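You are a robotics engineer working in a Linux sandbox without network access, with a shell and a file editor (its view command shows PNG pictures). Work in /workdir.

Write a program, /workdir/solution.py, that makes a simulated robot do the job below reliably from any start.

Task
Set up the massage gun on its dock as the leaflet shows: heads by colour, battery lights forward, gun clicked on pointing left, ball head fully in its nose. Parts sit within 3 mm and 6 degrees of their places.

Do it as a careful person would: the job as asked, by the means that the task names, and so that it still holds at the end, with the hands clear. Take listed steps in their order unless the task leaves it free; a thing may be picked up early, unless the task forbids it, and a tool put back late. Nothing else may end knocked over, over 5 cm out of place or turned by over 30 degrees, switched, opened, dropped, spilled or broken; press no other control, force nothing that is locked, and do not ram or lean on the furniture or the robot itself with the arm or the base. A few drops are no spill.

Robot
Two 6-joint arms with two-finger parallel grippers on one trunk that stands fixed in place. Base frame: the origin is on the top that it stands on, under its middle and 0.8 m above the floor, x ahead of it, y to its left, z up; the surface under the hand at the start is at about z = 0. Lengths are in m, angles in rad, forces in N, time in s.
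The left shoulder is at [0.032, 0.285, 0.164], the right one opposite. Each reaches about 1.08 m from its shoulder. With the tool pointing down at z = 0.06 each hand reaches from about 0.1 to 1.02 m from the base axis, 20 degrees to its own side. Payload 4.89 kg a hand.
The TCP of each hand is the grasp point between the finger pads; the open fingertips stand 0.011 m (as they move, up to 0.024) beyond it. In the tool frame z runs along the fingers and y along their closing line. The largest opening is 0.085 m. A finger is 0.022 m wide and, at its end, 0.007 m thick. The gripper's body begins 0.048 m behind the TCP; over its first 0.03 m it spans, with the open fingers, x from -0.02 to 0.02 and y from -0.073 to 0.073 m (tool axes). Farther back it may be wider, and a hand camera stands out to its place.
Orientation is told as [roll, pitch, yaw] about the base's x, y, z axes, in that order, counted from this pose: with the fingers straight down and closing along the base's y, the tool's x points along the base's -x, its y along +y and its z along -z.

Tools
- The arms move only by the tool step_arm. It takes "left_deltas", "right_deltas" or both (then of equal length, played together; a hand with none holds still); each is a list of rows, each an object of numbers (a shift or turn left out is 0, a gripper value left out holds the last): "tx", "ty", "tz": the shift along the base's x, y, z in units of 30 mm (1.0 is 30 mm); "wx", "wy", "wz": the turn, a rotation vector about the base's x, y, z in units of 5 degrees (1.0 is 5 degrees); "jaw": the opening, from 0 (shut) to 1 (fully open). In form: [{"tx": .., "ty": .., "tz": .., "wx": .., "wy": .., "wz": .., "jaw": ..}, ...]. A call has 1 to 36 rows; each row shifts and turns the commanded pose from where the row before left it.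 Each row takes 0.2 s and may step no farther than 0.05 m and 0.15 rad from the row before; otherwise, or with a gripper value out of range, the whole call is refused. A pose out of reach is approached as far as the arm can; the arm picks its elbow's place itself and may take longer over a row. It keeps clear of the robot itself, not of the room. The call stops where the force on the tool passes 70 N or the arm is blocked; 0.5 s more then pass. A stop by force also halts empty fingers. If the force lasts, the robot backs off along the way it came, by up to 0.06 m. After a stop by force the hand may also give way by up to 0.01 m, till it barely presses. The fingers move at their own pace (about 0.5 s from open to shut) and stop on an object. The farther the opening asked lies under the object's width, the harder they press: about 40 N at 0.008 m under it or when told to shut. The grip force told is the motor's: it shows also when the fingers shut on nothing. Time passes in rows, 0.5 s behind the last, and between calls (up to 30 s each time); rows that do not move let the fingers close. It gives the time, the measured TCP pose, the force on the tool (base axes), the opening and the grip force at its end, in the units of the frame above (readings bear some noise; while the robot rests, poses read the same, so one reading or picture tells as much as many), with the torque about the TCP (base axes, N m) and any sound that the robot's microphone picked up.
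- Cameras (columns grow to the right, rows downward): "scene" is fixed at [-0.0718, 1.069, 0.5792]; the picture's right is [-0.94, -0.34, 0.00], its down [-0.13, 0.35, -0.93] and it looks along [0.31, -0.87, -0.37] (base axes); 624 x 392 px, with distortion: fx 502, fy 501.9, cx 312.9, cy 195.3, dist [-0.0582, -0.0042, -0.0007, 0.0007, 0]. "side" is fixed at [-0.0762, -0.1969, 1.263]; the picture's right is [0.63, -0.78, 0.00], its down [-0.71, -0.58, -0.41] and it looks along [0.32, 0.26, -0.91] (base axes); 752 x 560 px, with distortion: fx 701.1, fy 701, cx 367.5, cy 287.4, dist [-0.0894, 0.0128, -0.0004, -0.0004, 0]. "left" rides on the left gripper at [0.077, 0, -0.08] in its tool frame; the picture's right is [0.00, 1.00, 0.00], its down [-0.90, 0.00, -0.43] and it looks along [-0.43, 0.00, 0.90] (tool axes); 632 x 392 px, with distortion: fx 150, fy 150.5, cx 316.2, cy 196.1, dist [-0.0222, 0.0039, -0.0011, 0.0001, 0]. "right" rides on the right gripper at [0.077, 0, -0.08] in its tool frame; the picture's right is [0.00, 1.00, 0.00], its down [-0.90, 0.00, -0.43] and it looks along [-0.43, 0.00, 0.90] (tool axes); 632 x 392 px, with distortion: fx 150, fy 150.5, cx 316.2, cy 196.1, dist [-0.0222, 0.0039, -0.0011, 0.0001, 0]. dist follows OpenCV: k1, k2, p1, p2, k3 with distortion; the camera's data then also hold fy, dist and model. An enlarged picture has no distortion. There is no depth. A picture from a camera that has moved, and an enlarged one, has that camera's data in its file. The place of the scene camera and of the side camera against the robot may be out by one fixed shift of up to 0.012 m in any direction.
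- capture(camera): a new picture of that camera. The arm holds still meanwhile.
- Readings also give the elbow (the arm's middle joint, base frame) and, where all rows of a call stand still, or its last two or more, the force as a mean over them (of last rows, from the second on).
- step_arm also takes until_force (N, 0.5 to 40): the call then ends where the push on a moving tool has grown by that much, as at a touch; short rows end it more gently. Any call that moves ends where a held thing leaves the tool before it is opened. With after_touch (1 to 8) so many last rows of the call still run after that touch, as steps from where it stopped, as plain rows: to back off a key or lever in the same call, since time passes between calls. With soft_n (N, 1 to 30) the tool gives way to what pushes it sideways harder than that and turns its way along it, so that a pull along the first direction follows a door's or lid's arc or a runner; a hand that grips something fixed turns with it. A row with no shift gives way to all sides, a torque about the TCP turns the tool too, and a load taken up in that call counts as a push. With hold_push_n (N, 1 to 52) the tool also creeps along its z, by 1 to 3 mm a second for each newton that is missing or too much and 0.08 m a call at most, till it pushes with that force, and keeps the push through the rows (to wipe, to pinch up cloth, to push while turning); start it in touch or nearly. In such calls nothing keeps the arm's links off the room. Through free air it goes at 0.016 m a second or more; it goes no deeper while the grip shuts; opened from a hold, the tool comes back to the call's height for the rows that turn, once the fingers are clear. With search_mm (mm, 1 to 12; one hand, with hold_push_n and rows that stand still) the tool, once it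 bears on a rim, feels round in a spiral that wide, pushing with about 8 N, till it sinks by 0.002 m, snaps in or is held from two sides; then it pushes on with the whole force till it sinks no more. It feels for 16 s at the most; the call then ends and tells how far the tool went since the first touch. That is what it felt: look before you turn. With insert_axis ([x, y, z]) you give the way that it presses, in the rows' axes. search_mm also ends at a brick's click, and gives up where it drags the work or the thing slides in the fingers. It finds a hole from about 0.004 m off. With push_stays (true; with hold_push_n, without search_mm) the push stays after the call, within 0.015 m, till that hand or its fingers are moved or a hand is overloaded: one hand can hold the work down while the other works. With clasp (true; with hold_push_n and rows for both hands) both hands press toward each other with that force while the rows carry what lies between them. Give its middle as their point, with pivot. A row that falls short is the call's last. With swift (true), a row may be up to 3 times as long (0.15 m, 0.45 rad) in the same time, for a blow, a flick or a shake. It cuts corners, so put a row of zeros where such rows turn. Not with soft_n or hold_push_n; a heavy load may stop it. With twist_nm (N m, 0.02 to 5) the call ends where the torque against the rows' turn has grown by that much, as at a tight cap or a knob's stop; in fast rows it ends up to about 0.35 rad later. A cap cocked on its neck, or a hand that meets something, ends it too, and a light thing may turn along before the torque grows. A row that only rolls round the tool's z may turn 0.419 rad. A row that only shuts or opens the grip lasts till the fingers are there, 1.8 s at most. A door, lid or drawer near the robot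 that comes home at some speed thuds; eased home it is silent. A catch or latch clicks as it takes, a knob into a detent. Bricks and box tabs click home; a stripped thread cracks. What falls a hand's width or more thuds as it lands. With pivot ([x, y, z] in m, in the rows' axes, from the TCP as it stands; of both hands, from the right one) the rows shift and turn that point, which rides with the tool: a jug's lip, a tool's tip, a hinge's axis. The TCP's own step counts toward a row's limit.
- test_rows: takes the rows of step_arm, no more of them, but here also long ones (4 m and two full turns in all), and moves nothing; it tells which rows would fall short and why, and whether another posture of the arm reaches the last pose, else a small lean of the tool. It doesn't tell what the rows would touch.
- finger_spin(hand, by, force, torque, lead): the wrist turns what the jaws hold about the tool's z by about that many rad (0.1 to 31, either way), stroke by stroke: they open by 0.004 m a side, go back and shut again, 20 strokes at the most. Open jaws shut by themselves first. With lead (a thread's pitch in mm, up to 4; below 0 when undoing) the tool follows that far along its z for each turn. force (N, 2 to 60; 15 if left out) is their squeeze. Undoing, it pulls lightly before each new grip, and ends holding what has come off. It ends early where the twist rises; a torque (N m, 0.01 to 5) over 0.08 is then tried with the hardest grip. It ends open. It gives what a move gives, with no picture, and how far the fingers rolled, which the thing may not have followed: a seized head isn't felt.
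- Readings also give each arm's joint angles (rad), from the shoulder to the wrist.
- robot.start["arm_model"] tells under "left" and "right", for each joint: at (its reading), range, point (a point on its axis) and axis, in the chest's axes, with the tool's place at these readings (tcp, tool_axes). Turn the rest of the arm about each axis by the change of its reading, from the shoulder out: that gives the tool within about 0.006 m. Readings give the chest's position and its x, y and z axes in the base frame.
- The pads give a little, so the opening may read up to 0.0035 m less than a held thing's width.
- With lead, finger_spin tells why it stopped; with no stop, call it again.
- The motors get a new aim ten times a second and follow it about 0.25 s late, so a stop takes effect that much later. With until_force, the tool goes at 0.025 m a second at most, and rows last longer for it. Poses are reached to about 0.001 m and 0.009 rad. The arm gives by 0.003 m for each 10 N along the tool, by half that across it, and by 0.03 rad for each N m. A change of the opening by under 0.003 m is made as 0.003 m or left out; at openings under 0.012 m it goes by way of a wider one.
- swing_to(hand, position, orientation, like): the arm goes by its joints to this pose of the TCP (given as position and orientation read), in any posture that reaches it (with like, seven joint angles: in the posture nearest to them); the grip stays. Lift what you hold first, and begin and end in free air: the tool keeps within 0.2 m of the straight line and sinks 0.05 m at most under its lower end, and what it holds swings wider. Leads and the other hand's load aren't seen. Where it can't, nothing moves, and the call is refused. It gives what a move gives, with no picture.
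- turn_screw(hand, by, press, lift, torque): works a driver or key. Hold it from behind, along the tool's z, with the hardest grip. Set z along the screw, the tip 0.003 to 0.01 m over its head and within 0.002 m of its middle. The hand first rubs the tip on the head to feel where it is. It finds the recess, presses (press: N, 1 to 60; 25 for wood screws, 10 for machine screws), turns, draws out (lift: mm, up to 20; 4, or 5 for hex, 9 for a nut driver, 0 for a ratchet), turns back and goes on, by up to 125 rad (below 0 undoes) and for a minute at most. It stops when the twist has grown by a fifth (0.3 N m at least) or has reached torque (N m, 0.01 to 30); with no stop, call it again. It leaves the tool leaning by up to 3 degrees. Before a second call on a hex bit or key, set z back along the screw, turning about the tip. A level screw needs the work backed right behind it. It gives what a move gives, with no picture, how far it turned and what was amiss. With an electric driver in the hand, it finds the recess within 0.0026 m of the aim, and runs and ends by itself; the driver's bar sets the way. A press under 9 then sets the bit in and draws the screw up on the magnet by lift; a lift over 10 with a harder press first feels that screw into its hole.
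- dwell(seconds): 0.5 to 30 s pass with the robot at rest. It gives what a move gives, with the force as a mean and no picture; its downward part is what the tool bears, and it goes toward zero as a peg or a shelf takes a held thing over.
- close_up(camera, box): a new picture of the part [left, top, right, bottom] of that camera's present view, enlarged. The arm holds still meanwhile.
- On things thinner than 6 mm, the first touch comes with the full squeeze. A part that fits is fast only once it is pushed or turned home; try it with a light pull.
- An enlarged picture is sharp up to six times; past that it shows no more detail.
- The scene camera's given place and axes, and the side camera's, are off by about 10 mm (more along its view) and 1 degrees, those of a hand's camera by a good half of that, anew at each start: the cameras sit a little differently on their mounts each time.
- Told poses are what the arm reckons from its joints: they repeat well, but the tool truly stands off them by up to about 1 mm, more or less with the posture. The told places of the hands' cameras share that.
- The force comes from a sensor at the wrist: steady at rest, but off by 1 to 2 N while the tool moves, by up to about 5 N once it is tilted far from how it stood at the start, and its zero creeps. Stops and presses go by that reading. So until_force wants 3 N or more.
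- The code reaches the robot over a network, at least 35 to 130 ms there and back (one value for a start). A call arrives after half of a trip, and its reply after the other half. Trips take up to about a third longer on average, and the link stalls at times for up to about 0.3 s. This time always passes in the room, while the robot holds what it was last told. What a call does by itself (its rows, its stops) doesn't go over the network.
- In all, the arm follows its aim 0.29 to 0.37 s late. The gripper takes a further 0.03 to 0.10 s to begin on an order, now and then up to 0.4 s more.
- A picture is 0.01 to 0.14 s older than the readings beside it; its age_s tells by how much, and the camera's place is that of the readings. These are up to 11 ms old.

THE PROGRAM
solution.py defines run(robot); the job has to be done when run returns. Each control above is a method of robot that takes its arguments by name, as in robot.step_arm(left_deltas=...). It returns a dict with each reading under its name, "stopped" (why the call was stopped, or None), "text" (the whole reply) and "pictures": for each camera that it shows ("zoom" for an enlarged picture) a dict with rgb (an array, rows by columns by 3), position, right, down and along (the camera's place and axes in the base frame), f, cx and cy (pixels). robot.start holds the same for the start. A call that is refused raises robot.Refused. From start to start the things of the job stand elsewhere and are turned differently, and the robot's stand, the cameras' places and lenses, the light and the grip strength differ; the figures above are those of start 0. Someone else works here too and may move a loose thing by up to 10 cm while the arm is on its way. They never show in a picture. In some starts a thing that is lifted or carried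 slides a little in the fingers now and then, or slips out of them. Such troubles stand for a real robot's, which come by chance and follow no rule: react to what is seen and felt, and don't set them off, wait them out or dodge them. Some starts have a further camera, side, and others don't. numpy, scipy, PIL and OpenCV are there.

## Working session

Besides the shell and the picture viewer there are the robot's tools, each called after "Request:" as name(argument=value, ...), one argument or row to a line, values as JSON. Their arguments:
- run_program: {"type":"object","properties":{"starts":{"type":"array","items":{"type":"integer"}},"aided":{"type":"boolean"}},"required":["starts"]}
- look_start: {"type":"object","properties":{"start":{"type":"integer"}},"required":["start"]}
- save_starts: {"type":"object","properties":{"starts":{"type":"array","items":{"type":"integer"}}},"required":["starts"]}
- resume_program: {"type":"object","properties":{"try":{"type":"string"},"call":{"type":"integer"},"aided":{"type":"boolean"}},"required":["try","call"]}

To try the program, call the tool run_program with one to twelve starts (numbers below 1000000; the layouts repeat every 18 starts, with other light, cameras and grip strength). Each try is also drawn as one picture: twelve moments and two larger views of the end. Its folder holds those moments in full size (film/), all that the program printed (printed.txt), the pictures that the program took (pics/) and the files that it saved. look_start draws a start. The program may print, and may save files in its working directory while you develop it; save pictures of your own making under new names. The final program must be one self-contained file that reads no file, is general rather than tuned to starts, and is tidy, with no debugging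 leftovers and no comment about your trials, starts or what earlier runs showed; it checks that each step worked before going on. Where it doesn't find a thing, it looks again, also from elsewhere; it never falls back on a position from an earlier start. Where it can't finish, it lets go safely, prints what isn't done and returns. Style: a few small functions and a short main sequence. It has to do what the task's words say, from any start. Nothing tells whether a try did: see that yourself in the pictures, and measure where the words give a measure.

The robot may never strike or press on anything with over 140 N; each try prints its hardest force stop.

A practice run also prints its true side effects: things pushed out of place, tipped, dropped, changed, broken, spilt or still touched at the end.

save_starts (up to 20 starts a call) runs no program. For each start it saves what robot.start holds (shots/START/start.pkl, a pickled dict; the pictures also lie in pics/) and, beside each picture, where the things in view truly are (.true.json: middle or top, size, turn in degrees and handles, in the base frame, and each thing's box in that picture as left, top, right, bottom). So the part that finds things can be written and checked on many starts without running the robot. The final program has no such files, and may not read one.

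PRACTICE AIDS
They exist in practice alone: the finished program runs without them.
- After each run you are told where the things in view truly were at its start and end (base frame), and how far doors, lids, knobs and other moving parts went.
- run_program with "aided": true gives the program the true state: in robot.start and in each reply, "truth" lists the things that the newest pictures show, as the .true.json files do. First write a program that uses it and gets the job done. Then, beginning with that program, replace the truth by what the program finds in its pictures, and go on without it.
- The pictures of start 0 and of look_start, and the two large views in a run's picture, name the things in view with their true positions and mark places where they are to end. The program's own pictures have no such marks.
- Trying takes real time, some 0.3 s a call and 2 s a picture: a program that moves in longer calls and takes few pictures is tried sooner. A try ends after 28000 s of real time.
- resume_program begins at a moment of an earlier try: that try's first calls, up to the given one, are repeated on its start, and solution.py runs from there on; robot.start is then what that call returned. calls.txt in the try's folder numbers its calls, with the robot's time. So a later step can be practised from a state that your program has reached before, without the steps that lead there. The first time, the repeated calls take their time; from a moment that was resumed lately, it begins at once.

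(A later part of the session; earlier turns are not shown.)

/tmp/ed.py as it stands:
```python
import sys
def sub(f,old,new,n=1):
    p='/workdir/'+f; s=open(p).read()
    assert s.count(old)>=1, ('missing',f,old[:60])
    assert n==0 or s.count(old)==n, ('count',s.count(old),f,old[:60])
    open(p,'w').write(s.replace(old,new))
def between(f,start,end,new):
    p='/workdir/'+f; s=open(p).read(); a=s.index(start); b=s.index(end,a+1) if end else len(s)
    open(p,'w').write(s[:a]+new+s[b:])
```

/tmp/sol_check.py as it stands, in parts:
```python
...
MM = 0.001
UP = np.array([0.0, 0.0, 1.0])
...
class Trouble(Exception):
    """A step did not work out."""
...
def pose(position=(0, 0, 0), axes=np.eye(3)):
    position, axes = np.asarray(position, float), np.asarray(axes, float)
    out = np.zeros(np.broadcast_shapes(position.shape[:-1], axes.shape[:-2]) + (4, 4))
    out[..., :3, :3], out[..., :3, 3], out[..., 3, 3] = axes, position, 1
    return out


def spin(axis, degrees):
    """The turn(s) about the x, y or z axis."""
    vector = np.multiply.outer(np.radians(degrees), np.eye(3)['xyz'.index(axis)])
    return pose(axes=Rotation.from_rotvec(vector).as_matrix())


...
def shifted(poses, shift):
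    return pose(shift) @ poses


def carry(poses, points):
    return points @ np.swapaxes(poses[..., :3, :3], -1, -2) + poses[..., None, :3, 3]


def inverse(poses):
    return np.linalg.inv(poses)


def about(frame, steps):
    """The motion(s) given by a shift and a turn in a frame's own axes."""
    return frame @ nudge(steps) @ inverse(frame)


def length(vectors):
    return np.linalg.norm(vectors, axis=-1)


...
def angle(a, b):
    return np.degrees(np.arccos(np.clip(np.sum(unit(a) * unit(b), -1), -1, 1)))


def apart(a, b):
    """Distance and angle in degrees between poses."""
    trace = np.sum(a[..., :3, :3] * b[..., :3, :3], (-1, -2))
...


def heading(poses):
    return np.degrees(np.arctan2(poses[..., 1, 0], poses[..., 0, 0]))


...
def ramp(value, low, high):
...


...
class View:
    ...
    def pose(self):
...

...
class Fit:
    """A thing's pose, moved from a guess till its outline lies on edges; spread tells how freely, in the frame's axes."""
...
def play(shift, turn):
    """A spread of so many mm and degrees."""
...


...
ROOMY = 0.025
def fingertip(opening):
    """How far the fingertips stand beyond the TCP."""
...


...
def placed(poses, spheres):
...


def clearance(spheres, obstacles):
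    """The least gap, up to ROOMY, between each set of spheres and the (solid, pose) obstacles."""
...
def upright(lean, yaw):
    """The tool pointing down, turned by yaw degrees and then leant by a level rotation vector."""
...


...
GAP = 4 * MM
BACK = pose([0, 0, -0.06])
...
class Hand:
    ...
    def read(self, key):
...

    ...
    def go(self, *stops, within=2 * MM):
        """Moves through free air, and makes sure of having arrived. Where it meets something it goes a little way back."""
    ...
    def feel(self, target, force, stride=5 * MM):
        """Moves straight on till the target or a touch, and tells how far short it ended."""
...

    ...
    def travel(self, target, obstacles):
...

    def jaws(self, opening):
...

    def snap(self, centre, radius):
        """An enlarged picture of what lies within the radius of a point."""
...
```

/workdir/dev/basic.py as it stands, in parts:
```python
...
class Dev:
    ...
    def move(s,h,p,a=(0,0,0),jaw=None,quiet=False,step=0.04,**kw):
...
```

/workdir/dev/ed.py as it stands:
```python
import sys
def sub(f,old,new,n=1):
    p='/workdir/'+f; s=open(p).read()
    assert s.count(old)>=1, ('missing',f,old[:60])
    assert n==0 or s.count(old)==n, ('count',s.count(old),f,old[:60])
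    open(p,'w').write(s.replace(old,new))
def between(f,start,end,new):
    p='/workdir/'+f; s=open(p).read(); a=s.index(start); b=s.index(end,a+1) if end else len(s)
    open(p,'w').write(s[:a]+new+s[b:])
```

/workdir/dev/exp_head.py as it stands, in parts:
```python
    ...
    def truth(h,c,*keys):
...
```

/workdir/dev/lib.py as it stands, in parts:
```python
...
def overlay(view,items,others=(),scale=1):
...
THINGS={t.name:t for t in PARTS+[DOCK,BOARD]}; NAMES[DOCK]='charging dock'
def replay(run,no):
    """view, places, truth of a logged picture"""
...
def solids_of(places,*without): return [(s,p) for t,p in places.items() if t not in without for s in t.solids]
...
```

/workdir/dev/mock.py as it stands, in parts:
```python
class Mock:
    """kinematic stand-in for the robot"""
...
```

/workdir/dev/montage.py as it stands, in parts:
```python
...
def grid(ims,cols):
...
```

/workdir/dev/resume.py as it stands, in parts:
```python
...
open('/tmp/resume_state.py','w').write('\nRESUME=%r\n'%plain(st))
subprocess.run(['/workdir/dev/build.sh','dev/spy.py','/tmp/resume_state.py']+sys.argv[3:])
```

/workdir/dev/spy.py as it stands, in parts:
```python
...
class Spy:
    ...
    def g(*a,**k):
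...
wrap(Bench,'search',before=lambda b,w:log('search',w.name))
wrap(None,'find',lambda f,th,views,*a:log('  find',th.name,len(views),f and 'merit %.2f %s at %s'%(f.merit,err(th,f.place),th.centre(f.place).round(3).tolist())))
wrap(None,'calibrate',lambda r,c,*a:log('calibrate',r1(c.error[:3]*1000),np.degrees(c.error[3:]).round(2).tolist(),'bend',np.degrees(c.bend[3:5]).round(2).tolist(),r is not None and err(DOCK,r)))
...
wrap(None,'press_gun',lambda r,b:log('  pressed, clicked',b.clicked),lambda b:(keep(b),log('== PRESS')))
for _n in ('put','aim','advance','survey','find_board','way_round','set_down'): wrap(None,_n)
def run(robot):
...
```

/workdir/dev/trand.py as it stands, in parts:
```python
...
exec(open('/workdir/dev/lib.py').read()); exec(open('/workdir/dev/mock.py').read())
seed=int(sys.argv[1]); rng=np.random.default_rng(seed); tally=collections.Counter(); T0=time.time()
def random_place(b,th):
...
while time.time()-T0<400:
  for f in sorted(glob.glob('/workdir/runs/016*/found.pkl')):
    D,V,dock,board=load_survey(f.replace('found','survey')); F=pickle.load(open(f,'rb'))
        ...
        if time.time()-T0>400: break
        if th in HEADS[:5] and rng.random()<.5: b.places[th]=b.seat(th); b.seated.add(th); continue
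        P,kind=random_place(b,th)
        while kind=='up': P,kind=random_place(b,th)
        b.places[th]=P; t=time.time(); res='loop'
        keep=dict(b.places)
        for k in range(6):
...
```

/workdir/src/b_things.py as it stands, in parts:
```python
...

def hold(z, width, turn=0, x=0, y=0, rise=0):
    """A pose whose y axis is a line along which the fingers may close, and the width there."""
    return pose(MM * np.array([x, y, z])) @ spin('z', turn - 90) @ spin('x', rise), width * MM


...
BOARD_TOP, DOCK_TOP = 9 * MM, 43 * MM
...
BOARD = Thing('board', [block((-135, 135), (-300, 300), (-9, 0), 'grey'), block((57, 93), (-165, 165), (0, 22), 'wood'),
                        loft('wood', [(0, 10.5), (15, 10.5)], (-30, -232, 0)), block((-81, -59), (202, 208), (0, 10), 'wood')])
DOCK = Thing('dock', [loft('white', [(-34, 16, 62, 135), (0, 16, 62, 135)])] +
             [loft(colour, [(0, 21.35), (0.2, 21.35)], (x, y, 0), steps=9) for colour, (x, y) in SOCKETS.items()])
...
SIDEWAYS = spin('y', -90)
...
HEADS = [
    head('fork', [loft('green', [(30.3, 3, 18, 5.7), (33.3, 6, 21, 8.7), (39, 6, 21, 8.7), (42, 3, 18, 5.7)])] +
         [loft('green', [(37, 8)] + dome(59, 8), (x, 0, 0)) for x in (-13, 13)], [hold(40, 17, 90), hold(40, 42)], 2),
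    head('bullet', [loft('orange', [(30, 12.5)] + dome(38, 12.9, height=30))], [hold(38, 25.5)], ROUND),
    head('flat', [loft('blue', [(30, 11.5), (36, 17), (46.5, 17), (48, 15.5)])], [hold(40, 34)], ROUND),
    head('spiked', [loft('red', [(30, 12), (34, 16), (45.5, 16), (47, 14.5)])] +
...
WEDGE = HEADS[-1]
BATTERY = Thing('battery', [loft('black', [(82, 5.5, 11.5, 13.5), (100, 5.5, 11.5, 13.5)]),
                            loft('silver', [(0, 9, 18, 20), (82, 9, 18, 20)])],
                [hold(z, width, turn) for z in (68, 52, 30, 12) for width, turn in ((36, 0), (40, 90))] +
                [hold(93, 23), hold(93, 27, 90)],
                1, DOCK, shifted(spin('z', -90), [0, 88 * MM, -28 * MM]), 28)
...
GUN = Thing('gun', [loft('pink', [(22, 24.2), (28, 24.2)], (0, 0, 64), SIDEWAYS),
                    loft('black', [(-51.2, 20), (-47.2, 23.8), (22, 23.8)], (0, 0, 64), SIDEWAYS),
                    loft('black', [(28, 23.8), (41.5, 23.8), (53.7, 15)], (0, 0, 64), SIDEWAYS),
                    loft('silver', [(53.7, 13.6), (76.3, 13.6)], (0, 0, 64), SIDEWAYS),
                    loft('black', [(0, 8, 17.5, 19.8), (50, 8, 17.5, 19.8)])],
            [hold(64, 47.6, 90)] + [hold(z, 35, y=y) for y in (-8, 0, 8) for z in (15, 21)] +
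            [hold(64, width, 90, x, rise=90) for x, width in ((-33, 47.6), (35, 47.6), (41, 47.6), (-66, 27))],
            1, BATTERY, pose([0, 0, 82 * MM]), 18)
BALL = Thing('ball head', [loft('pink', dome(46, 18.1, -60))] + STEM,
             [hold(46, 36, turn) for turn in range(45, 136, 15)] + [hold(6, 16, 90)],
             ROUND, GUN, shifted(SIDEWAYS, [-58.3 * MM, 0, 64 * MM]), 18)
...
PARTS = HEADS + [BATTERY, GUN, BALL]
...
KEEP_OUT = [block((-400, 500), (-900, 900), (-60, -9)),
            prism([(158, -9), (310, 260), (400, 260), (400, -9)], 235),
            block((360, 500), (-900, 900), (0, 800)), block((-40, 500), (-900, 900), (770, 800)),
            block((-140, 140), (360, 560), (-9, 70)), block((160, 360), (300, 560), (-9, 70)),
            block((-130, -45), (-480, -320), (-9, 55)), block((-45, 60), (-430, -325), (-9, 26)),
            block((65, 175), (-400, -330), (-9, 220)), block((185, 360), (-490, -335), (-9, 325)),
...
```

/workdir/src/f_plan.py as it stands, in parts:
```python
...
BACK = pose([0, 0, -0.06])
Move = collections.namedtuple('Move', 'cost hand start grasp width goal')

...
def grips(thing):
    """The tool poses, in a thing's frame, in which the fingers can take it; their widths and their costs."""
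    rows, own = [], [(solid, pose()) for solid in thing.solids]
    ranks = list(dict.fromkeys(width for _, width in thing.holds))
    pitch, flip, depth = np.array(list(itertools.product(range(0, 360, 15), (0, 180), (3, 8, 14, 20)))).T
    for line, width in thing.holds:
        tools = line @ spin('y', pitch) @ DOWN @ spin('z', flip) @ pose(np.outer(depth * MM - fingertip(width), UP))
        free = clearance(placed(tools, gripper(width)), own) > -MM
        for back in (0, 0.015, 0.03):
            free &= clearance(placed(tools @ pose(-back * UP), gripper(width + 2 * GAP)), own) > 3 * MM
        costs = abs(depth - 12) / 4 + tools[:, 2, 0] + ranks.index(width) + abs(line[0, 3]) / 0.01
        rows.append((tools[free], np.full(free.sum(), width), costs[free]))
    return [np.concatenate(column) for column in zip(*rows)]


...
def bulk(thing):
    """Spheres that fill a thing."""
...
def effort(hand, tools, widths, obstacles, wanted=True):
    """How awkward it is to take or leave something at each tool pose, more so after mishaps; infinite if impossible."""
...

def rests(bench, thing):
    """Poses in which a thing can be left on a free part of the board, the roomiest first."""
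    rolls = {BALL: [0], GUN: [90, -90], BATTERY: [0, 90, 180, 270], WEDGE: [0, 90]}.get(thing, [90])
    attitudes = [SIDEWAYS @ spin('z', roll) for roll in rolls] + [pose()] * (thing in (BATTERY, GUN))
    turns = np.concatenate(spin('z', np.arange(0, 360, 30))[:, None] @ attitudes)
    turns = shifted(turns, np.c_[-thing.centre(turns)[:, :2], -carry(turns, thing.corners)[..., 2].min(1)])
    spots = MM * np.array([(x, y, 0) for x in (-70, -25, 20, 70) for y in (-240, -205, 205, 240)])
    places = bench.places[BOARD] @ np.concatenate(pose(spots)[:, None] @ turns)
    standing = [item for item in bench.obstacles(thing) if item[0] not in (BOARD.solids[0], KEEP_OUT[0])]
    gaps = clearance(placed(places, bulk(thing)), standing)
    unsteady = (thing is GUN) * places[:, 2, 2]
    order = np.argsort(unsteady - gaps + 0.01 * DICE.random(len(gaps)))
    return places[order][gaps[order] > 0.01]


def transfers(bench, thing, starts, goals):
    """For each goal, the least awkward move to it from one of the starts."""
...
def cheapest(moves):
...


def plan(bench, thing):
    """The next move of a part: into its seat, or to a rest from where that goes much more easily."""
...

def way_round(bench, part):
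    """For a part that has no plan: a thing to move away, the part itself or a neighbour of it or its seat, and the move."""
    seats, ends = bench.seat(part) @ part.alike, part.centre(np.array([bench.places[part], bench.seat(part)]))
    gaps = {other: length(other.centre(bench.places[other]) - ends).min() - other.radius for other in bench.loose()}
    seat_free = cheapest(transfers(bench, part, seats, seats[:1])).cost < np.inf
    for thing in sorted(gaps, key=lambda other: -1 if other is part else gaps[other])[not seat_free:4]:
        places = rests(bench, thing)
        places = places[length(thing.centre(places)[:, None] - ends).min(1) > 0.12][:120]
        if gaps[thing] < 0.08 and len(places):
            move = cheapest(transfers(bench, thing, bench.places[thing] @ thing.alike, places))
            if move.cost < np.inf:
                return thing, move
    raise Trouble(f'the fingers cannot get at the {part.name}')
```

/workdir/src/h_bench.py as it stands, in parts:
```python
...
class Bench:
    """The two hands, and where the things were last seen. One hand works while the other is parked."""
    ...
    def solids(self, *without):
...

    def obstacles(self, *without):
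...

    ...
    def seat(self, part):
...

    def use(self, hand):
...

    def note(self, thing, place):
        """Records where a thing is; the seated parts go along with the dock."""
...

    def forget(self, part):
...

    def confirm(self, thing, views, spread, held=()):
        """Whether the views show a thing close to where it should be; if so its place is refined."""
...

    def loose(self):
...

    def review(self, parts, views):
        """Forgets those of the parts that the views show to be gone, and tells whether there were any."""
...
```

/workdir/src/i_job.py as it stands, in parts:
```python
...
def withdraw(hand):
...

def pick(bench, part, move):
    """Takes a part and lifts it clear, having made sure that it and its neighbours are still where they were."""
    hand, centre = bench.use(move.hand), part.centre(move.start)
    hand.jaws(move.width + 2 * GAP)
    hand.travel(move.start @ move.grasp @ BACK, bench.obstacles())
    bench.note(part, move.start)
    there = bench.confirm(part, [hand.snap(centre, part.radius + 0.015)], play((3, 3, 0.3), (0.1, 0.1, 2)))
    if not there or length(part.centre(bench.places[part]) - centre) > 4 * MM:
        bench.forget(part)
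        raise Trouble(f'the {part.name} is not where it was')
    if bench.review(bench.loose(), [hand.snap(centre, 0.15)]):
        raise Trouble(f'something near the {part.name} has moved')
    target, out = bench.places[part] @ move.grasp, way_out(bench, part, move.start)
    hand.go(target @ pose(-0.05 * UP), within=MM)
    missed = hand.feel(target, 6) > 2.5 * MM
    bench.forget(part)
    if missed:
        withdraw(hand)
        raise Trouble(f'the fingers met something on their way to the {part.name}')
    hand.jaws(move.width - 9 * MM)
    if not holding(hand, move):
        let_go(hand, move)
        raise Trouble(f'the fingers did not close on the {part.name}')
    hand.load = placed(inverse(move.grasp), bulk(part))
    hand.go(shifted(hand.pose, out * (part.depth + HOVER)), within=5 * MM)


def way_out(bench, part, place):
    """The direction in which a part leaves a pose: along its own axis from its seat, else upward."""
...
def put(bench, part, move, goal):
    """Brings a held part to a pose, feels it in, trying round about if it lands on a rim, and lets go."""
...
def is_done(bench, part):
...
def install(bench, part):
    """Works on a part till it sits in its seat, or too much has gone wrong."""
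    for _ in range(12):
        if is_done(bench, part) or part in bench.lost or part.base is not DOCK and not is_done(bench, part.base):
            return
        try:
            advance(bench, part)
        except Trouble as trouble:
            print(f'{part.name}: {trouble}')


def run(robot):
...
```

View /workdir/view/g.png

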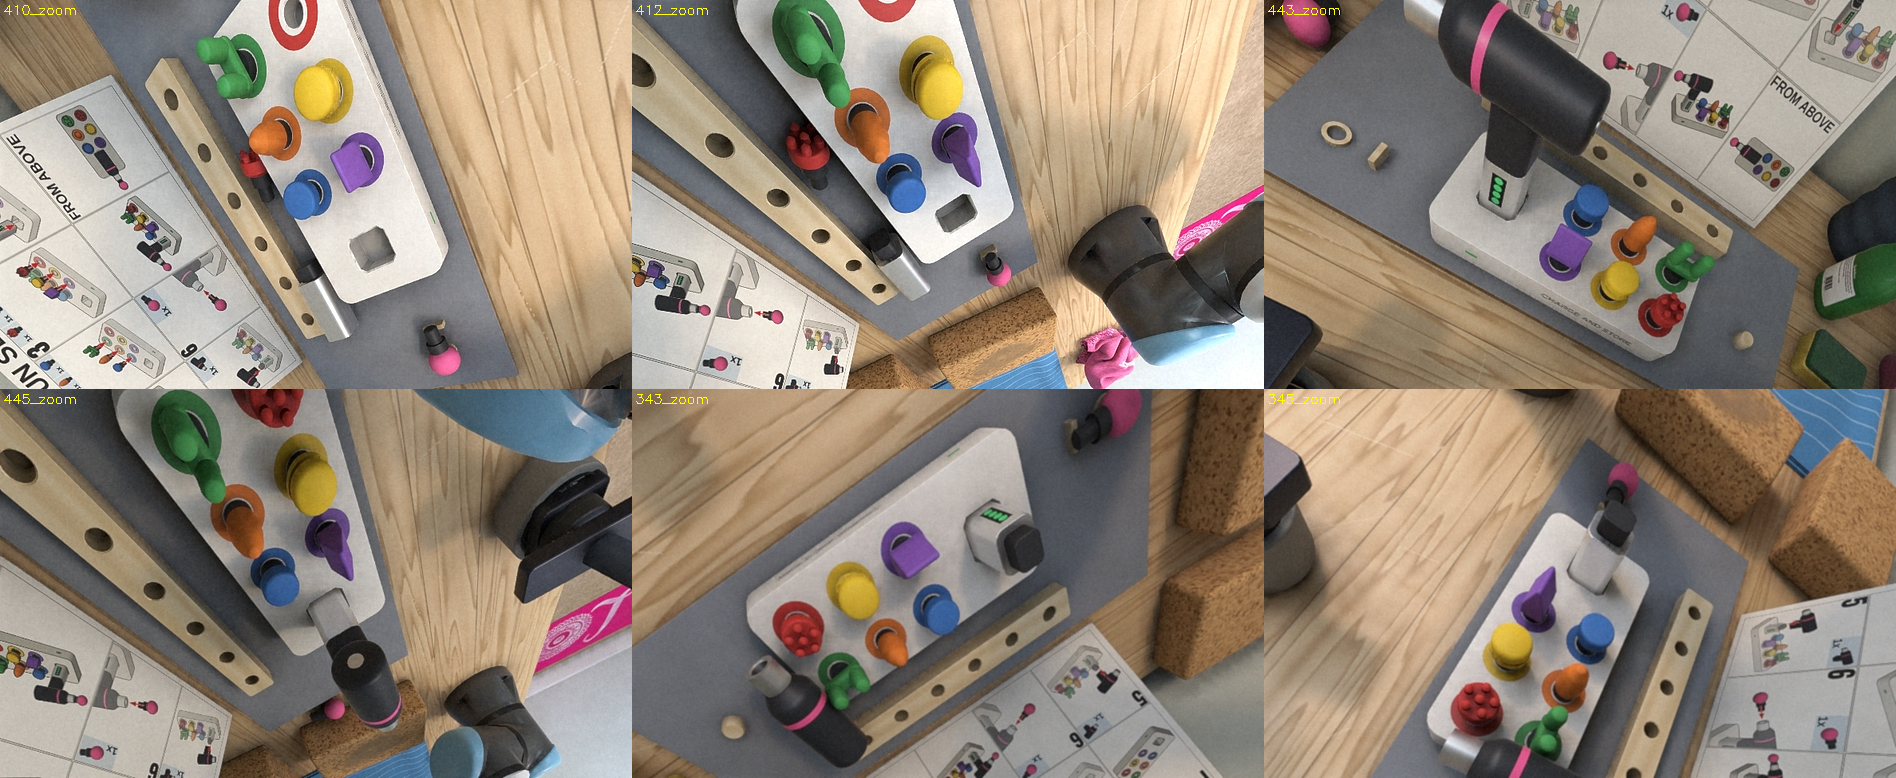

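```bash
cd /workdir; python3 - <<'E'
exec(open('/workdir/dev/ed.py').read())
sub('src/b_things.py','''def hold(z, width, turn=0, x=0, y=0, rise=0):
    """A pose whose y axis is a line along which the fingers may close, and the width there."""
    return pose(MM * np.array([x, y, z])) @ spin('z', turn - 90) @ spin('x', rise), width * MM
''','''def hold(z, width, turn=0, x=0, y=0, rise=0, spare=False):
    """A pose whose y axis is a line along which the fingers may close, the width there, and whether it is a last resort."""
    return pose(MM * np.array([x, y, z])) @ spin('z', turn - 90) @ spin('x', rise), width * MM, spare
''')
sub('src/b_things.py',"""                [hold(z, width, turn) for z in (68, 52, 30, 12) for width, turn in ((36, 0), (40, 90))] +
                [hold(93, 23), hold(93, 27, 90)],""",
"""                [hold(z, width, turn, spare=z < 50) for z in (68, 52, 30, 12) for width, turn in ((36, 0), (40, 90))] +
                [hold(93, width, turn, spare=True) for width, turn in ((23, 0), (27, 90))],""")
sub('src/b_things.py',"""            [hold(64, width, 90, x, rise=90) for x, width in ((-33, 47.6), (35, 47.6), (41, 47.6), (-66, 27))],""",
"""            [hold(64, width, 90, x, rise=rise, spare=rise != 90)
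             for x, width in ((-33, 47.6), (35, 47.6), (41, 47.6), (-66, 27)) for rise in (90, 0, 45, -45)],""")
sub('src/b_things.py',"""             [hold(46, 36, turn) for turn in range(45, 136, 15)] + [hold(6, 16, 90)],""",
"""             [hold(46, 36, turn) for turn in range(45, 136, 15)] + [hold(6, 16, 90), hold(32, 64, rise=90, spare=True)],""")
sub('src/f_plan.py',"for _, width in thing.holds))","for _, width, _ in thing.holds))")
sub('src/f_plan.py',"for line, width in thing.holds:","for line, width, spare in thing.holds:")
sub('src/f_plan.py',"+ abs(line[0, 3]) / 0.01\n","+ abs(line[0, 3]) / 0.01 + 10 * spare\n")
sub('src/f_plan.py',"""Move = collections""","""SPOTS = MM * np.array([(x, y, 0) for x in (-70, -25, 20, 70) for y in (-240, -205, 205, 240)])
PUSHERS = np.array([pose([-0.026, 0, rise]) @ upright(lean * spin('z', toward)[:3, 0], yaw) @ pose(-fingertip(0) * UP)
                    for rise in (-0.008, 0) for yaw in range(0, 360, 90)
                    for lean, toward in [(0, 0), *itertools.product((0.4, 0.8), range(0, 360, 45))]])
Move = collections""")
sub('src/f_plan.py','''def rests(bench, thing):''','''def room(bench, thing, places):
    """The clearance of a thing, at each pose, from what stands on the board and the bench."""
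    standing = [item for item in bench.obstacles(thing) if item[0] not in (BOARD.solids[0], KEEP_OUT[0])]
    return clearance(placed(places, bulk(thing)), standing)


def rests(bench, thing):''')
between('src/f_plan.py',"    spots = MM * np.array","    unsteady =","""    places = bench.places[BOARD] @ np.concatenate(pose(SPOTS)[:, None] @ turns)
    gaps = room(bench, thing, places)
""")
between('src/f_plan.py',"def way_round(",None,'''def blockers(bench, part, place):
    """The fewest of its neighbours that have to go before the fingers can get at a part in this pose, if that helps."""
    grasps, widths, _ = grips(part)
    others = [other for other in PARTS if other is not part and other in bench.loose() + HEADS and other in bench.places]
    others.sort(key=lambda other: length(other.centre(bench.places[other]) - part.centre(place)) - other.radius)
    for count, hand in itertools.product(range(4), bench.hands):
        if effort(hand, (place @ part.alike)[:, None] @ grasps, widths, bench.obstacles(part, *others[:count])).min() < np.inf:
            return others[:count][::-1]
    return []


def lift_away(bench, thing, ends):
    """The least awkward move of a thing to a rest that is well away from some points."""
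    places = rests(bench, thing)
    places = places[length(thing.centre(places)[:, None] - ends).min(1) > 0.12][:120]
    return cheapest(transfers(bench, thing, bench.places[thing] @ thing.alike, places) if len(places) else [])


def shove(bench, thing, _):
    """The least awkward level push with the fingertips that brings a thing toward a free end of the board."""
    start, moves = bench.places[thing], []
    centre, spots = thing.centre(start), carry(bench.places[BOARD], SPOTS)
    for turn in spin('z', heading(bench.places[BOARD]) + np.arange(0, 360, 15)):
        steps = np.outer(np.arange(0, 0.25, 0.015), turn[:3, 0])
        gaps = room(bench, thing, shifted(start, steps))
        plights = 7 * ramp(gaps, ROOMY, 0) + length((centre + steps)[:, None] - spots).min(1) / 0.01
        useful = (np.minimum.accumulate(gaps) > -5 * MM) & (plights < plights[0] - 3)
        rear = ((carry(start, thing.corners) - centre) @ turn[:3, 0]).min()
        tools = shifted(turn @ PUSHERS, centre + rear * turn[:3, 0])
        for hand in bench.hands if useful.any() else []:
            first = effort(hand, tools, 0, bench.obstacles())
            best = np.argsort(first)[:16]
            along = effort(hand, shifted(tools[best], steps[:, None]), 0, bench.obstacles(thing), first[best] < np.inf)
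            costs = first[best] + np.maximum.accumulate(along) + np.where(useful, plights, np.inf)[:, None]
            step, tool = np.unravel_index(costs.argmin(), costs.shape)
            moves.append(Move(costs.min(), hand, start, inverse(start) @ tools[best[tool]], 0, shifted(start, steps[step])))
    return cheapest(moves)


def way_round(bench, part):
    """For a part that has no plan: a thing to move, the part itself or one in the way of it or its seat, and the move."""
    ends = part.centre(np.array([bench.places[part], bench.seat(part)]))
    things = blockers(bench, part, bench.seat(part)) or [part] + blockers(bench, part, bench.places[part])
    for means, thing in sorted(itertools.product((lift_away, shove), things), key=lambda pair: pair[1] in bench.seated):
        if (move := means(bench, thing, ends)).cost < np.inf:
            return thing, move
    bench.forget(part)
    raise Trouble(f'the fingers cannot get at the {part.name}')
''')
E
cat > dev/thard.py <<'E'
# plays plan/way_round on hard states (pure kinematics): dev/hard/*.pkl
exec(open('/workdir/dev/lib.py').read()); exec(open('/workdir/dev/mock.py').read())
def load(f):
    st=pickle.load(open(f,'rb')); b=Bench(Mock(0)); b.places={THINGS[k]:v for k,v in st['places'].items()}; b.seated={THINGS[k] for k in st['seated']}; return b,THINGS[st['part']]
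def save(f,b,th): pickle.dump(dict(places={t.name:p for t,p in b.places.items()},seated=[t.name for t in b.seated],part=th.name),open(f,'wb'))
def loc(b,th,P): return ((th.centre(P)-b.places[BOARD][:3,3])*1000).round().astype(int).tolist()
def play_out(b,th,n=7):
    story=[]
    for k in range(n):
        m=plan(b,th); o=th; how='plan'
        if m.cost==np.inf:
            try: o,m=way_round(b,th); how='lift' if m.width else 'SHOVE'
            except Trouble: return 'NONE',story
        T=m.start@m.grasp
        story.append('%s%s %s c%.0f w%.0f lean%.0f ->%s'%(how,'' if o is th else ' '+o.name[:5]+'*'*(o in b.seated),m.hand.name[0],m.cost,m.width*1000,angle(T[:3,2],-UP),loc(b,o,m.goal)))
        b.places[o]=m.goal; b.hand=m.hand; b.seated.discard(o)
        if not m.width: b.places[o]=shifted(m.goal,UP*min(0,BOARD_TOP+0.0005-carry(m.goal,o.corners)[:,2].min()))
        if o is th and apart(m.goal,b.seat(th))[0]<1e-6: return 'ok',story
    return 'loop',story
if __name__=='__main__' and sys.argv[0].endswith('thard.py'):
    for f in sys.argv[1:]:
        b,th=load(f); t=time.time(); P=b.places[th]; head='%s %s at %s axis %s Y0 %.2f'%(f.split('/')[-1][:-4],th.name[:6],loc(b,th,P),P[:3,2].round(1).tolist(),b.places[BOARD][1,3])
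        res,story=play_out(b,th); print(res,head,'%.0fs'%(time.time()-t),'|',' | '.join(story),flush=True)
E
mkdir -p dev/hard; cat > /tmp/mk.py <<'E'
exec(open('/workdir/dev/thard.py').read())
def st(run,no,part):
    s=pickle.load(open('/workdir/runs/%s/state_%d.pkl'%(run,no),'rb')); s['part']=part; return s
import os
last=lambda run:max(int(f.split('_')[-1][:-4]) for f in glob.glob('/workdir/runs/%s/state_*.pkl'%run))
pickle.dump(st('031_start432',170,'spiked head'),open('dev/hard/a432s0.pkl','wb'))
pickle.dump(st('031_start432',334,'spiked head'),open('dev/hard/a432s1.pkl','wb'))
s=st('031_start432',last('031_start432'),'battery'); print(s['places'].keys()); pickle.dump(s,open('dev/hard/a432b.pkl','wb'))
pickle.dump(st('031_start438',390,'ball head'),open('dev/hard/a438.pkl','wb'))
pickle.dump(st('031_start442',293,'gun'),open('dev/hard/a442.pkl','wb'))
s=st('029_start441',222,'gun'); print(s['seated'])
for k,sg in enumerate((1,-1)):
    R=spin('z',16)@spin('x',sg*86); s['places']['gun']=shifted(R,np.array([.009,-.145,.023])-GUN.centre(R)); pickle.dump(s,open('dev/hard/a449_%d.pkl'%k,'wb'))
s=st('031_start435',249,'battery'); s['places']['wedge head']=s['places']['dock']@WEDGE.seat; s['seated'].append('wedge head')
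R=spin('z',-165)@SIDEWAYS; s['places']['battery']=shifted(R,np.array([.398,.101,.027])-BATTERY.centre(R)); print(R[:3,2]); pickle.dump(s,open('dev/hard/a455.pkl','wb'))
E
python3 /tmp/mk.py; python3 dev/thard.py dev/hard/a*.pkl
```

```text
dict_keys(['dock', 'board', 'ball head', 'fork head', 'bullet head', 'flat head', 'spiked head', 'gun', 'cushion head', 'wedge head', 'battery'])
['cushion head', 'battery', 'bullet head', 'spiked head', 'wedge head', 'fork head', 'flat head']
[0.9659 0.2588 0.    ]
ok a432b batter at [33, 120, 19] axis [-0.0, -1.0, 0.0] Y0 0.05 11s | SHOVE l c4 w0 lean0 ->[33, 240, 19] | plan r c9 w36 lean29 ->[-55, 86, 56]
ok a432s0 spiked at [39, -38, 13] axis [-0.3, -0.9, 0.2] Y0 0.05 10s | SHOVE l c10 w0 lean0 ->[39, -218, 13] | lift gun l c2 w48 lean0 ->[69, 240, 44] | plan l c21 w32 lean18 ->[21, -205, 16] | plan l c13 w32 lean45 ->[-85, -104, 43]
ok a432s1 spiked at [30, -34, 13] axis [-0.4, -0.9, 0.2] Y0 0.05 9s | SHOVE l c8 w0 lean0 ->[30, -184, 13] | lift gun l c2 w48 lean0 ->[69, 240, 44] | plan l c17 w32 lean9 ->[21, -205, 16] | plan l c13 w32 lean45 ->[-84, -102, 43]
ok a438 ball h at [28, 322, 6] axis [-1.0, -0.1, 0.2] Y0 -0.15 4s | plan l c22 w64 lean14 ->[20, 240, 18] | plan l c1 w36 lean0 ->[-55, 177, 152]
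ok a442 gun at [-24, -145, 46] axis [0.0, 0.0, 1.0] Y0 0.05 0s | plan l c14 w48 lean0 ->[-53, 99, 132]
ok a449_0 gun at [-310, -94, 14] axis [0.3, -1.0, 0.1] Y0 -0.05 3s | plan r c15 w48 lean4 ->[20, 240, 24] | plan r c8 w35 lean30 ->[-54, 100, 132]
ok a449_1 gun at [-310, -94, 14] axis [-0.3, 1.0, 0.1] Y0 -0.05 24s | plan r c35 w35 lean11 ->[70, 240, 24] | plan r c13 w35 lean45 ->[70, -240, 44] | plan r c1 w48 lean0 ->[-54, 100, 132]
ok a455 batter at [78, 201, 18] axis [1.0, 0.3, 0.0] Y0 -0.10 3s | plan r c13 w40 lean30 ->[20, 205, 50] | plan r c1 w36 lean0 ->[-54, 86, 58]
```

```bash
cd /workdir; python3 - <<'E'
s=open('dev/trand.py').read()
s=s.replace("exec(open('/workdir/dev/lib.py').read()); exec(open('/workdir/dev/mock.py').read())","exec(open('/workdir/dev/thard.py').read())")
a=s.index("        keep=dict(b.places)"); b=s.index("        b.places[th]=b.seat(th); b.seated.add(th)\nprint")
s=s[:a]+'''        keep,kept=dict(b.places),set(b.seated)
        res,story=play_out(b,th); b.places,b.seated=keep,kept
        odd=any(x[:4]!='plan' for x in story); tally[th.name.split()[0] if th in(GUN,BATTERY,BALL) else 'head',res+'*'*odd,'']+=1
        if res!='ok' or odd:
            name='r%d_%d'%(seed,sum(tally.values())); save('/workdir/dev/hard/%s.pkl'%name,b,th)
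            print(res,name,th.name[:6],'at',loc(b,th,P),'axis',P[:3,2].round(1).tolist(),'Y0 %.2f'%board[1,3],'%.0fs'%(time.time()-t),'|',' | '.join(story),flush=True)
'''+s[b:]
s=s.replace("<400","<LIMIT").replace(">400",">LIMIT").replace("seed=int(sys.argv[1]);","seed=int(sys.argv[1]); LIMIT=int(sys.argv[2]);").replace("sorted(glob.glob('/workdir/runs/016*/found.pkl'))","rng.permutation(glob.glob('/workdir/runs/016*/found.pkl'))")
open('dev/trand.py','w').write(s)
E
(timeout 570 python3 dev/trand.py 11 480 > /tmp/tr11.txt 2>&1 &) ; timeout 560 python3 dev/trand.py 12 480 > /tmp/tr12.txt 2>&1; sleep 10; cat /tmp/tr11.txt /tmp/tr12.txt | cut -c1-400
```

```text
ok r11_9 cushio at [123, 0, 18] axis [-0.7, 0.7, 0.0] Y0 -0.05 14s | SHOVE r c7 w0 lean0 ->[123, 195, 18] | plan r c11 w34 lean0 ->[20, -240, 17] | plan r c9 w34 lean45 ->[-85, -43, 44]
ok r11_46 wedge  at [112, 47, 16] axis [0.3, -1.0, 0.0] Y0 -0.05 10s | SHOVE r c11 w0 lean0 ->[112, 182, 16] | plan r c19 w23 lean0 ->[20, 240, 16] | plan l c15 w23 lean45 ->[-84, 12, 49]
loop r11_53 wedge  at [31, 75, 16] axis [0.4, 0.9, 0.0] Y0 0.00 33s | SHOVE l c4 w0 lean0 ->[31, 195, 16] | lift r c4 w23 lean0 ->[-69, -205, 16] | lift r c2 w23 lean0 ->[19, 205, 16] | lift r c2 w23 lean0 ->[-69, -205, 16] | lift r c2 w23 lean0 ->[19, 205, 16] | lift r c2 w23 lean0 ->[-69, -205, 16] | lift r c2 w23 lean0 ->[19, 205, 16]
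ok r11_91 fork h at [-7, -179, 12] axis [-0.2, -1.0, 0.0] Y0 -0.05 6s | lift l c10 w42 lean15 ->[70, 240, 12] | plan r c27 w42 lean15 ->[-70, -205, 12] | plan r c18 w42 lean45 ->[-27, -102, 49]
ok r11_99 wedge  at [39, 161, 12] axis [0.1, 1.0, 0.0] Y0 -0.00 6s | lift r c11 w66 lean15 ->[-70, -205, 12] | plan r c24 w66 lean0 ->[70, 240, 12] | plan r c16 w32 lean45 ->[-84, 15, 49]
ok r11_115 wedge  at [34, 80, 16] axis [0.7, 0.8, 0.0] Y0 -0.15 9s | SHOVE r c2 w0 lean0 ->[34, 245, 16] | plan r c16 w23 lean0 ->[20, 205, 16] | plan r c14 w23 lean45 ->[-84, 12, 49]
ok r12_1 spiked at [118, 40, 16] axis [-0.6, -0.8, 0.0] Y0 -0.05 10s | SHOVE l c6 w0 lean0 ->[118, -200, 16] | plan l c17 w55 lean21 ->[70, -240, 16] | plan l c9 w32 lean45 ->[-85, -100, 43]
ok r12_19 gun at [-93, -231, 23] axis [-0.7, -0.7, 0.1] Y0 -0.15 35s | lift r c4 w35 lean19 ->[70, 240, 24] | plan r c17 w35 lean45 ->[70, -240, 44] | plan r c1 w48 lean0 ->[-56, 101, 132]
loop r12_22 wedge  at [-46, -14, 50] axis [0.9, -0.5, 0.0] Y0 0.00 34s | SHOVE r c24 w0 lean0 ->[128, -60, 50] | lift r c3 w23 lean0 ->[-69, -205, 16] | lift r c2 w23 lean0 ->[19, 205, 16] | lift r c2 w23 lean0 ->[-69, -205, 16] | lift r c2 w23 lean0 ->[19, 205, 16] | lift r c2 w23 lean0 ->[-69, -205, 16] | lift r c2 w23 lean0 ->[19, 205, 16]
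NONE r12_27 flat h at [109, -23, 18] axis [0.2, -1.0, 0.0] Y0 -0.05 11s | 
ok r12_38 flat h at [119, -99, 18] axis [-0.6, 0.8, 0.0] Y0 -0.05 11s | SHOVE r c6 w0 lean0 ->[119, -234, 18] | plan r c9 w34 lean45 ->[-26, 12, 40]
ok r12_39 spiked at [127, -22, 16] axis [-0.6, 0.8, 0.0] Y0 -0.05 6s | SHOVE l c7 w0 lean0 ->[126, -262, 16] | plan r c10 w32 lean45 ->[-84, -102, 43]
ok r12_40 cushio at [29, -144, 18] axis [0.5, -0.9, 0.0] Y0 -0.05 14s | SHOVE r c5 w0 lean0 ->[29, -264, 18] | plan r c12 w34 lean15 ->[70, -240, 17] | plan l c9 w34 lean30 ->[-84, -45, 44]
ok r12_56 gun at [-116, -257, 23] axis [0.4, -0.9, 0.1] Y0 -0.15 33s | lift r c13 w48 lean30 ->[20, 240, 24] | plan r c12 w35 lean45 ->[70, -240, 44] | plan r c1 w48 lean0 ->[-56, 101, 132]
ok r12_59 flat h at [122, -64, 18] axis [-0.7, 0.7, 0.0] Y0 -0.05 12s | SHOVE r c6 w0 lean0 ->[122, -244, 18] | plan r c12 w34 lean33 ->[-27, 13, 40]
ok r12_81 cushio at [28, -125, 18] axis [-0.0, -1.0, 0.0] Y0 -0.00 15s | lift gun l c3 w35 lean10 ->[70, 240, 24] | plan l c14 w56 lean0 ->[20, -240, 17] | plan l c9 w34 lean45 ->[-84, -42, 44]
ball ok  12; battery ok  13; gun ok  11; gun ok*  2; head NONE  1; head loop*  1; head ok  38; head ok*  6
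```

```bash
cd /workdir; python3 - <<'E'
exec(open('/workdir/dev/ed.py').read())
sub('src/f_plan.py',"[pose()] * (thing in (BATTERY, GUN))","[pose()] * (thing is not BALL)")
sub('src/f_plan.py',"unsteady = (thing is GUN) * places","unsteady = (thing is not BATTERY) * places")
E
cat > /tmp/d.py <<'E'
exec(open('/workdir/dev/thard.py').read())
b,th=load('/workdir/dev/hard/r12_27.pkl')
for t in b.places: print(t.name,loc(b,t,b.places[t]),t in b.seated)
start=b.places[th]; centre=th.centre(start)
for a in (75,90,105,255,270,285):
    turn=spin('z',heading(b.places[BOARD])+a); steps=np.outer(np.arange(0,.25,.015),turn[:3,0]); print(a,(room(b,th,shifted(start,steps))*1000).round())
    rear=((carry(start,th.corners)-centre)@turn[:3,0]).min(); tools=shifted(turn@PUSHERS,centre+rear*turn[:3,0])
    print([np.sort(effort(h,tools,0,b.obstacles()))[:3].round(1) for h in b.hands])
print([t.name for t in blockers(b,th,start)])
E
python3 /tmp/d.py; python3 dev/thard.py dev/hard/r11_53.pkl dev/hard/r12_22.pkl; tail -1 /tmp/tr11.txt
```

```text
board [0, 0, 6] False
dock [-56, 0, 17] False
fork head [-27, -102, 49] True
bullet head [-27, -45, 50] True
flat head [109, -23, 18] False
spiked head [75, 27, 31] False
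cushion head [104, -95, 31] False
wedge head [42, 115, 32] False
battery [22, 326, 43] False
gun [32, -257, 22] False
ball head [-70, 231, 19] False
75 [  2.   6.  10.  14.  18.  19.  15.  12.   9.   5.   2.  -1.  -5.  -8. -12. -15. -18.]
[array([inf, inf, inf]), array([inf, inf, inf])]
90 [ 2.  2.  2.  2.  2.  2.  2.  2.  2.  2.  2.  2.  2.  2.  3. 12. 25.]
[array([inf, inf, inf]), array([inf, inf, inf])]
105 [  2.  -2.  -5.  -9. -12. -15. -17. -18. -18. -18. -18. -18. -18. -18.  -7.   5.  18.]
[array([6.9, inf, inf]), array([6.8, inf, inf])]
255 [  2.  -2.  -5.  -9. -13. -15. -17. -18. -18. -15. -12.  -8.  -8. -10. -13. -12. -19.]
[array([0.1, 0.6, 0.9]), array([0.2, 0.5, 1. ])]
270 [  2.   2.   2.  -8. -12. -10. -11.  -1.   2.   3.   3.   3.  14.  25.  25.  24.  18.]
[array([2.9, 2.9, 2.9]), array([2.9, 2.9, 2.9])]
285 [ 2.  6.  7. -2. -4.  3.  5. 10.  9.  5.  2. -1. -5. -8. -5. -3. -2.]
[array([inf, inf, inf]), array([inf, inf, inf])]
[]
ok r11_53 wedge  at [31, 75, 16] axis [0.4, 0.9, 0.0] Y0 0.00 16s | SHOVE l c4 w0 lean0 ->[31, 195, 16] | lift r c4 w23 lean0 ->[-69, -205, 16] | plan l c17 w23 lean30 ->[19, 205, 33] | plan l c3 w32 lean0 ->[-83, 10, 49]
ok r12_22 wedge  at [-46, -14, 50] axis [0.9, -0.5, 0.0] Y0 0.00 16s | SHOVE r c24 w0 lean0 ->[128, -60, 50] | lift r c3 w23 lean0 ->[-69, -205, 16] | plan l c17 w23 lean30 ->[19, 205, 33] | plan l c3 w32 lean0 ->[-83, 10, 49]
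ball ok  17; battery ok  18; gun ok  17; gun ok*  1; head loop*  1; head ok  58; head ok*  5
```

```bash
cd /workdir; python3 - <<'E'
exec(open('/workdir/dev/ed.py').read())
between('src/i_job.py',"def pick(","    hand.jaws(move.width - 9 * MM)",'''def close_in(bench, part, move):
    """Brings the fingers to a part, having made sure that it and its neighbours are still where they were."""
    hand, centre = bench.use(move.hand), part.centre(move.start)
    hand.jaws(move.width + 2 * GAP)
    hand.travel(move.start @ move.grasp @ BACK, bench.obstacles())
    bench.note(part, move.start)
    there = bench.confirm(part, [hand.snap(centre, part.radius + 0.015)], play((3, 3, 0.3), (0.1, 0.1, 2)))
    if not there or length(part.centre(bench.places[part]) - centre) > 4 * MM:
        bench.forget(part)
        raise Trouble(f'the {part.name} is not where it was')
    if bench.review(bench.loose(), [hand.snap(centre, 0.15)]):
        raise Trouble(f'something near the {part.name} has moved')
    target = bench.places[part] @ move.grasp
    hand.go(target @ pose(-0.05 * UP), within=MM)
    missed = hand.feel(target, 6) > 2.5 * MM
    bench.forget(part)
    if missed:
        withdraw(hand)
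        raise Trouble(f'the fingers met something on their way to the {part.name}')


def push(bench, part, move):
    """Pushes a part along with the fingertips, as far as it goes easily."""
    move.hand.feel(move.goal @ move.grasp, 6)
    bench.places[part] = move.hand.pose @ inverse(move.grasp)
    withdraw(move.hand)


def pick(bench, part, move):
    """Closes the fingers on a part and lifts it clear."""
    hand, out = move.hand, way_out(bench, part, move.start)
''')
sub('src/i_job.py','''        pick(bench, part, move)
        put(bench, part, move, move.goal)
''','''        close_in(bench, part, move)
        if move.width:
            pick(bench, part, move)
            put(bench, part, move, move.goal)
        else:
            push(bench, part, move)
''')
sub('src/i_job.py','''    """Works on a part till it sits in its seat, or too much has gone wrong."""
    for _ in range(12):
        if is_done(bench, part) or part in bench.lost or part.base is not DOCK and not is_done(bench, part.base):
            return
''','''    """Works on a part till it sits in its seat, or too much has gone wrong."""
    troubles = collections.Counter()
    for _ in range(14):
        hopeless = part in bench.lost or max(troubles.values(), default=0) > 2
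        if is_done(bench, part) or hopeless or part.base is not DOCK and not is_done(bench, part.base):
            return
''')
sub('src/i_job.py','''            print(f'{part.name}: {trouble}')
''','''            print(f'{part.name}: {trouble}')
            troubles[str(trouble)] += 1
''')
sub('dev/spy.py',"('put','aim',","('put','close_in','push','aim',")
E
cat > /tmp/d.py <<'E'
exec(open('/workdir/dev/lib.py').read())
ims=[]
for run,nos in (('031_start442',range(284,294)),('031_start435',range(330,339))):
    V=[replay(run,n) for n in nos if glob.glob('/workdir/runs/%s/view_%d.pkl'%(run,n))]
    st=pickle.load(open('/workdir/runs/%s/state_%d.pkl'%(run,nos[-1]),'rb')); places={THINGS[k]:v for k,v in st['places'].items()}
    P=places[GUN]; others=solids_of(places,GUN); tr=V[-1].truth[GUN]; print(tr['centre'],tr['tilt'],tr['yaw'])
    fits=[]
    for a in (0,-15,15,-30,30,-50,50,-90,90,180):
        f=Fit(GUN,P@about(pose([0,0,.064]),[0,0,0,np.radians(a),0,0]),V,others,play(10,20)); fits.append(f)
        print(a,'merit %.2f'%f.merit,'vis %d'%f.visible,'tilt %.0f'%angle(f.place[:3,2],UP),((GUN.centre(f.place)-tr['centre'])*1000).round(1),'pen %.0f'%(clearance(placed(f.place[None],bulk(GUN)),others+[(KEEP_OUT[0],places[BOARD])])[0]*1000))
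    f=max(fits,key=lambda f:f.merit)
    ims+=[overlay(v,[(GUN.solids,f.place)],others) for v in V]
cv2.imwrite('/workdir/view/g.png',grid(ims,4))
E
python3 /tmp/d.py
```

```text
[0.296, -0.103, 0.057] 22 0.0
0 merit 0.68 vis 2223 tilt 2 [-2.3  9.5 -1.6] pen -12
-15 merit 0.74 vis 2281 tilt 22 [-2.3  1.2 -0.1] pen -2
15 merit 0.72 vis 2122 tilt 20 [-2.2 15.6 -0.3] pen -24
-30 merit 0.74 vis 2281 tilt 22 [-2.3  1.2 -0.1] pen -2
30 merit 0.73 vis 2019 tilt 39 [-2.2 21.4  2.9] pen -21
-50 merit 0.63 vis 2236 tilt 51 [-2.3 -6.8  5.9] pen -1
50 merit 0.70 vis 2096 tilt 54 [-2.2 25.   6.8] pen -17
-90 merit 0.60 vis 2099 tilt 80 [ -2.3 -10.9  14.9] pen -3
90 merit 0.63 vis 2088 tilt 97 [-2.2 28.6 20.9] pen -13
180 merit 0.56 vis 1590 tilt 174 [-2.1  6.8 38.3] pen -2
[0.268, -0.395, 0.03] 88 8.0
0 merit 0.64 vis 2160 tilt 89 [-0.4 -0.5 -0.3] pen -0
-15 merit 0.65 vis 2187 tilt 88 [-0.2 -0.4 -0.7] pen -1
15 merit 0.57 vis 1964 tilt 110 [-2.2 -1.8  6.6] pen -2
-30 merit 0.58 vis 2142 tilt 64 [ 2.  -2.4 -8.6] pen -14
30 merit 0.58 vis 1786 tilt 125 [-2.7 -4.6 11.2] pen -0
-50 merit 0.59 vis 2039 tilt 51 [  3.4  -4.9 -12.7] pen -25
50 merit 0.52 vis 1608 tilt 145 [ -3.2 -10.1  16. ] pen 0
-90 merit 0.59 vis 2022 tilt 16 [  6.7 -17.3 -19.3] pen -30
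90 merit 0.47 vis 1609 tilt 164 [ -2.3 -23.6  19.1] pen -0
180 merit 0.47 vis 2163 tilt 80 [  5.5 -39.7  -3.1] pen -0
```

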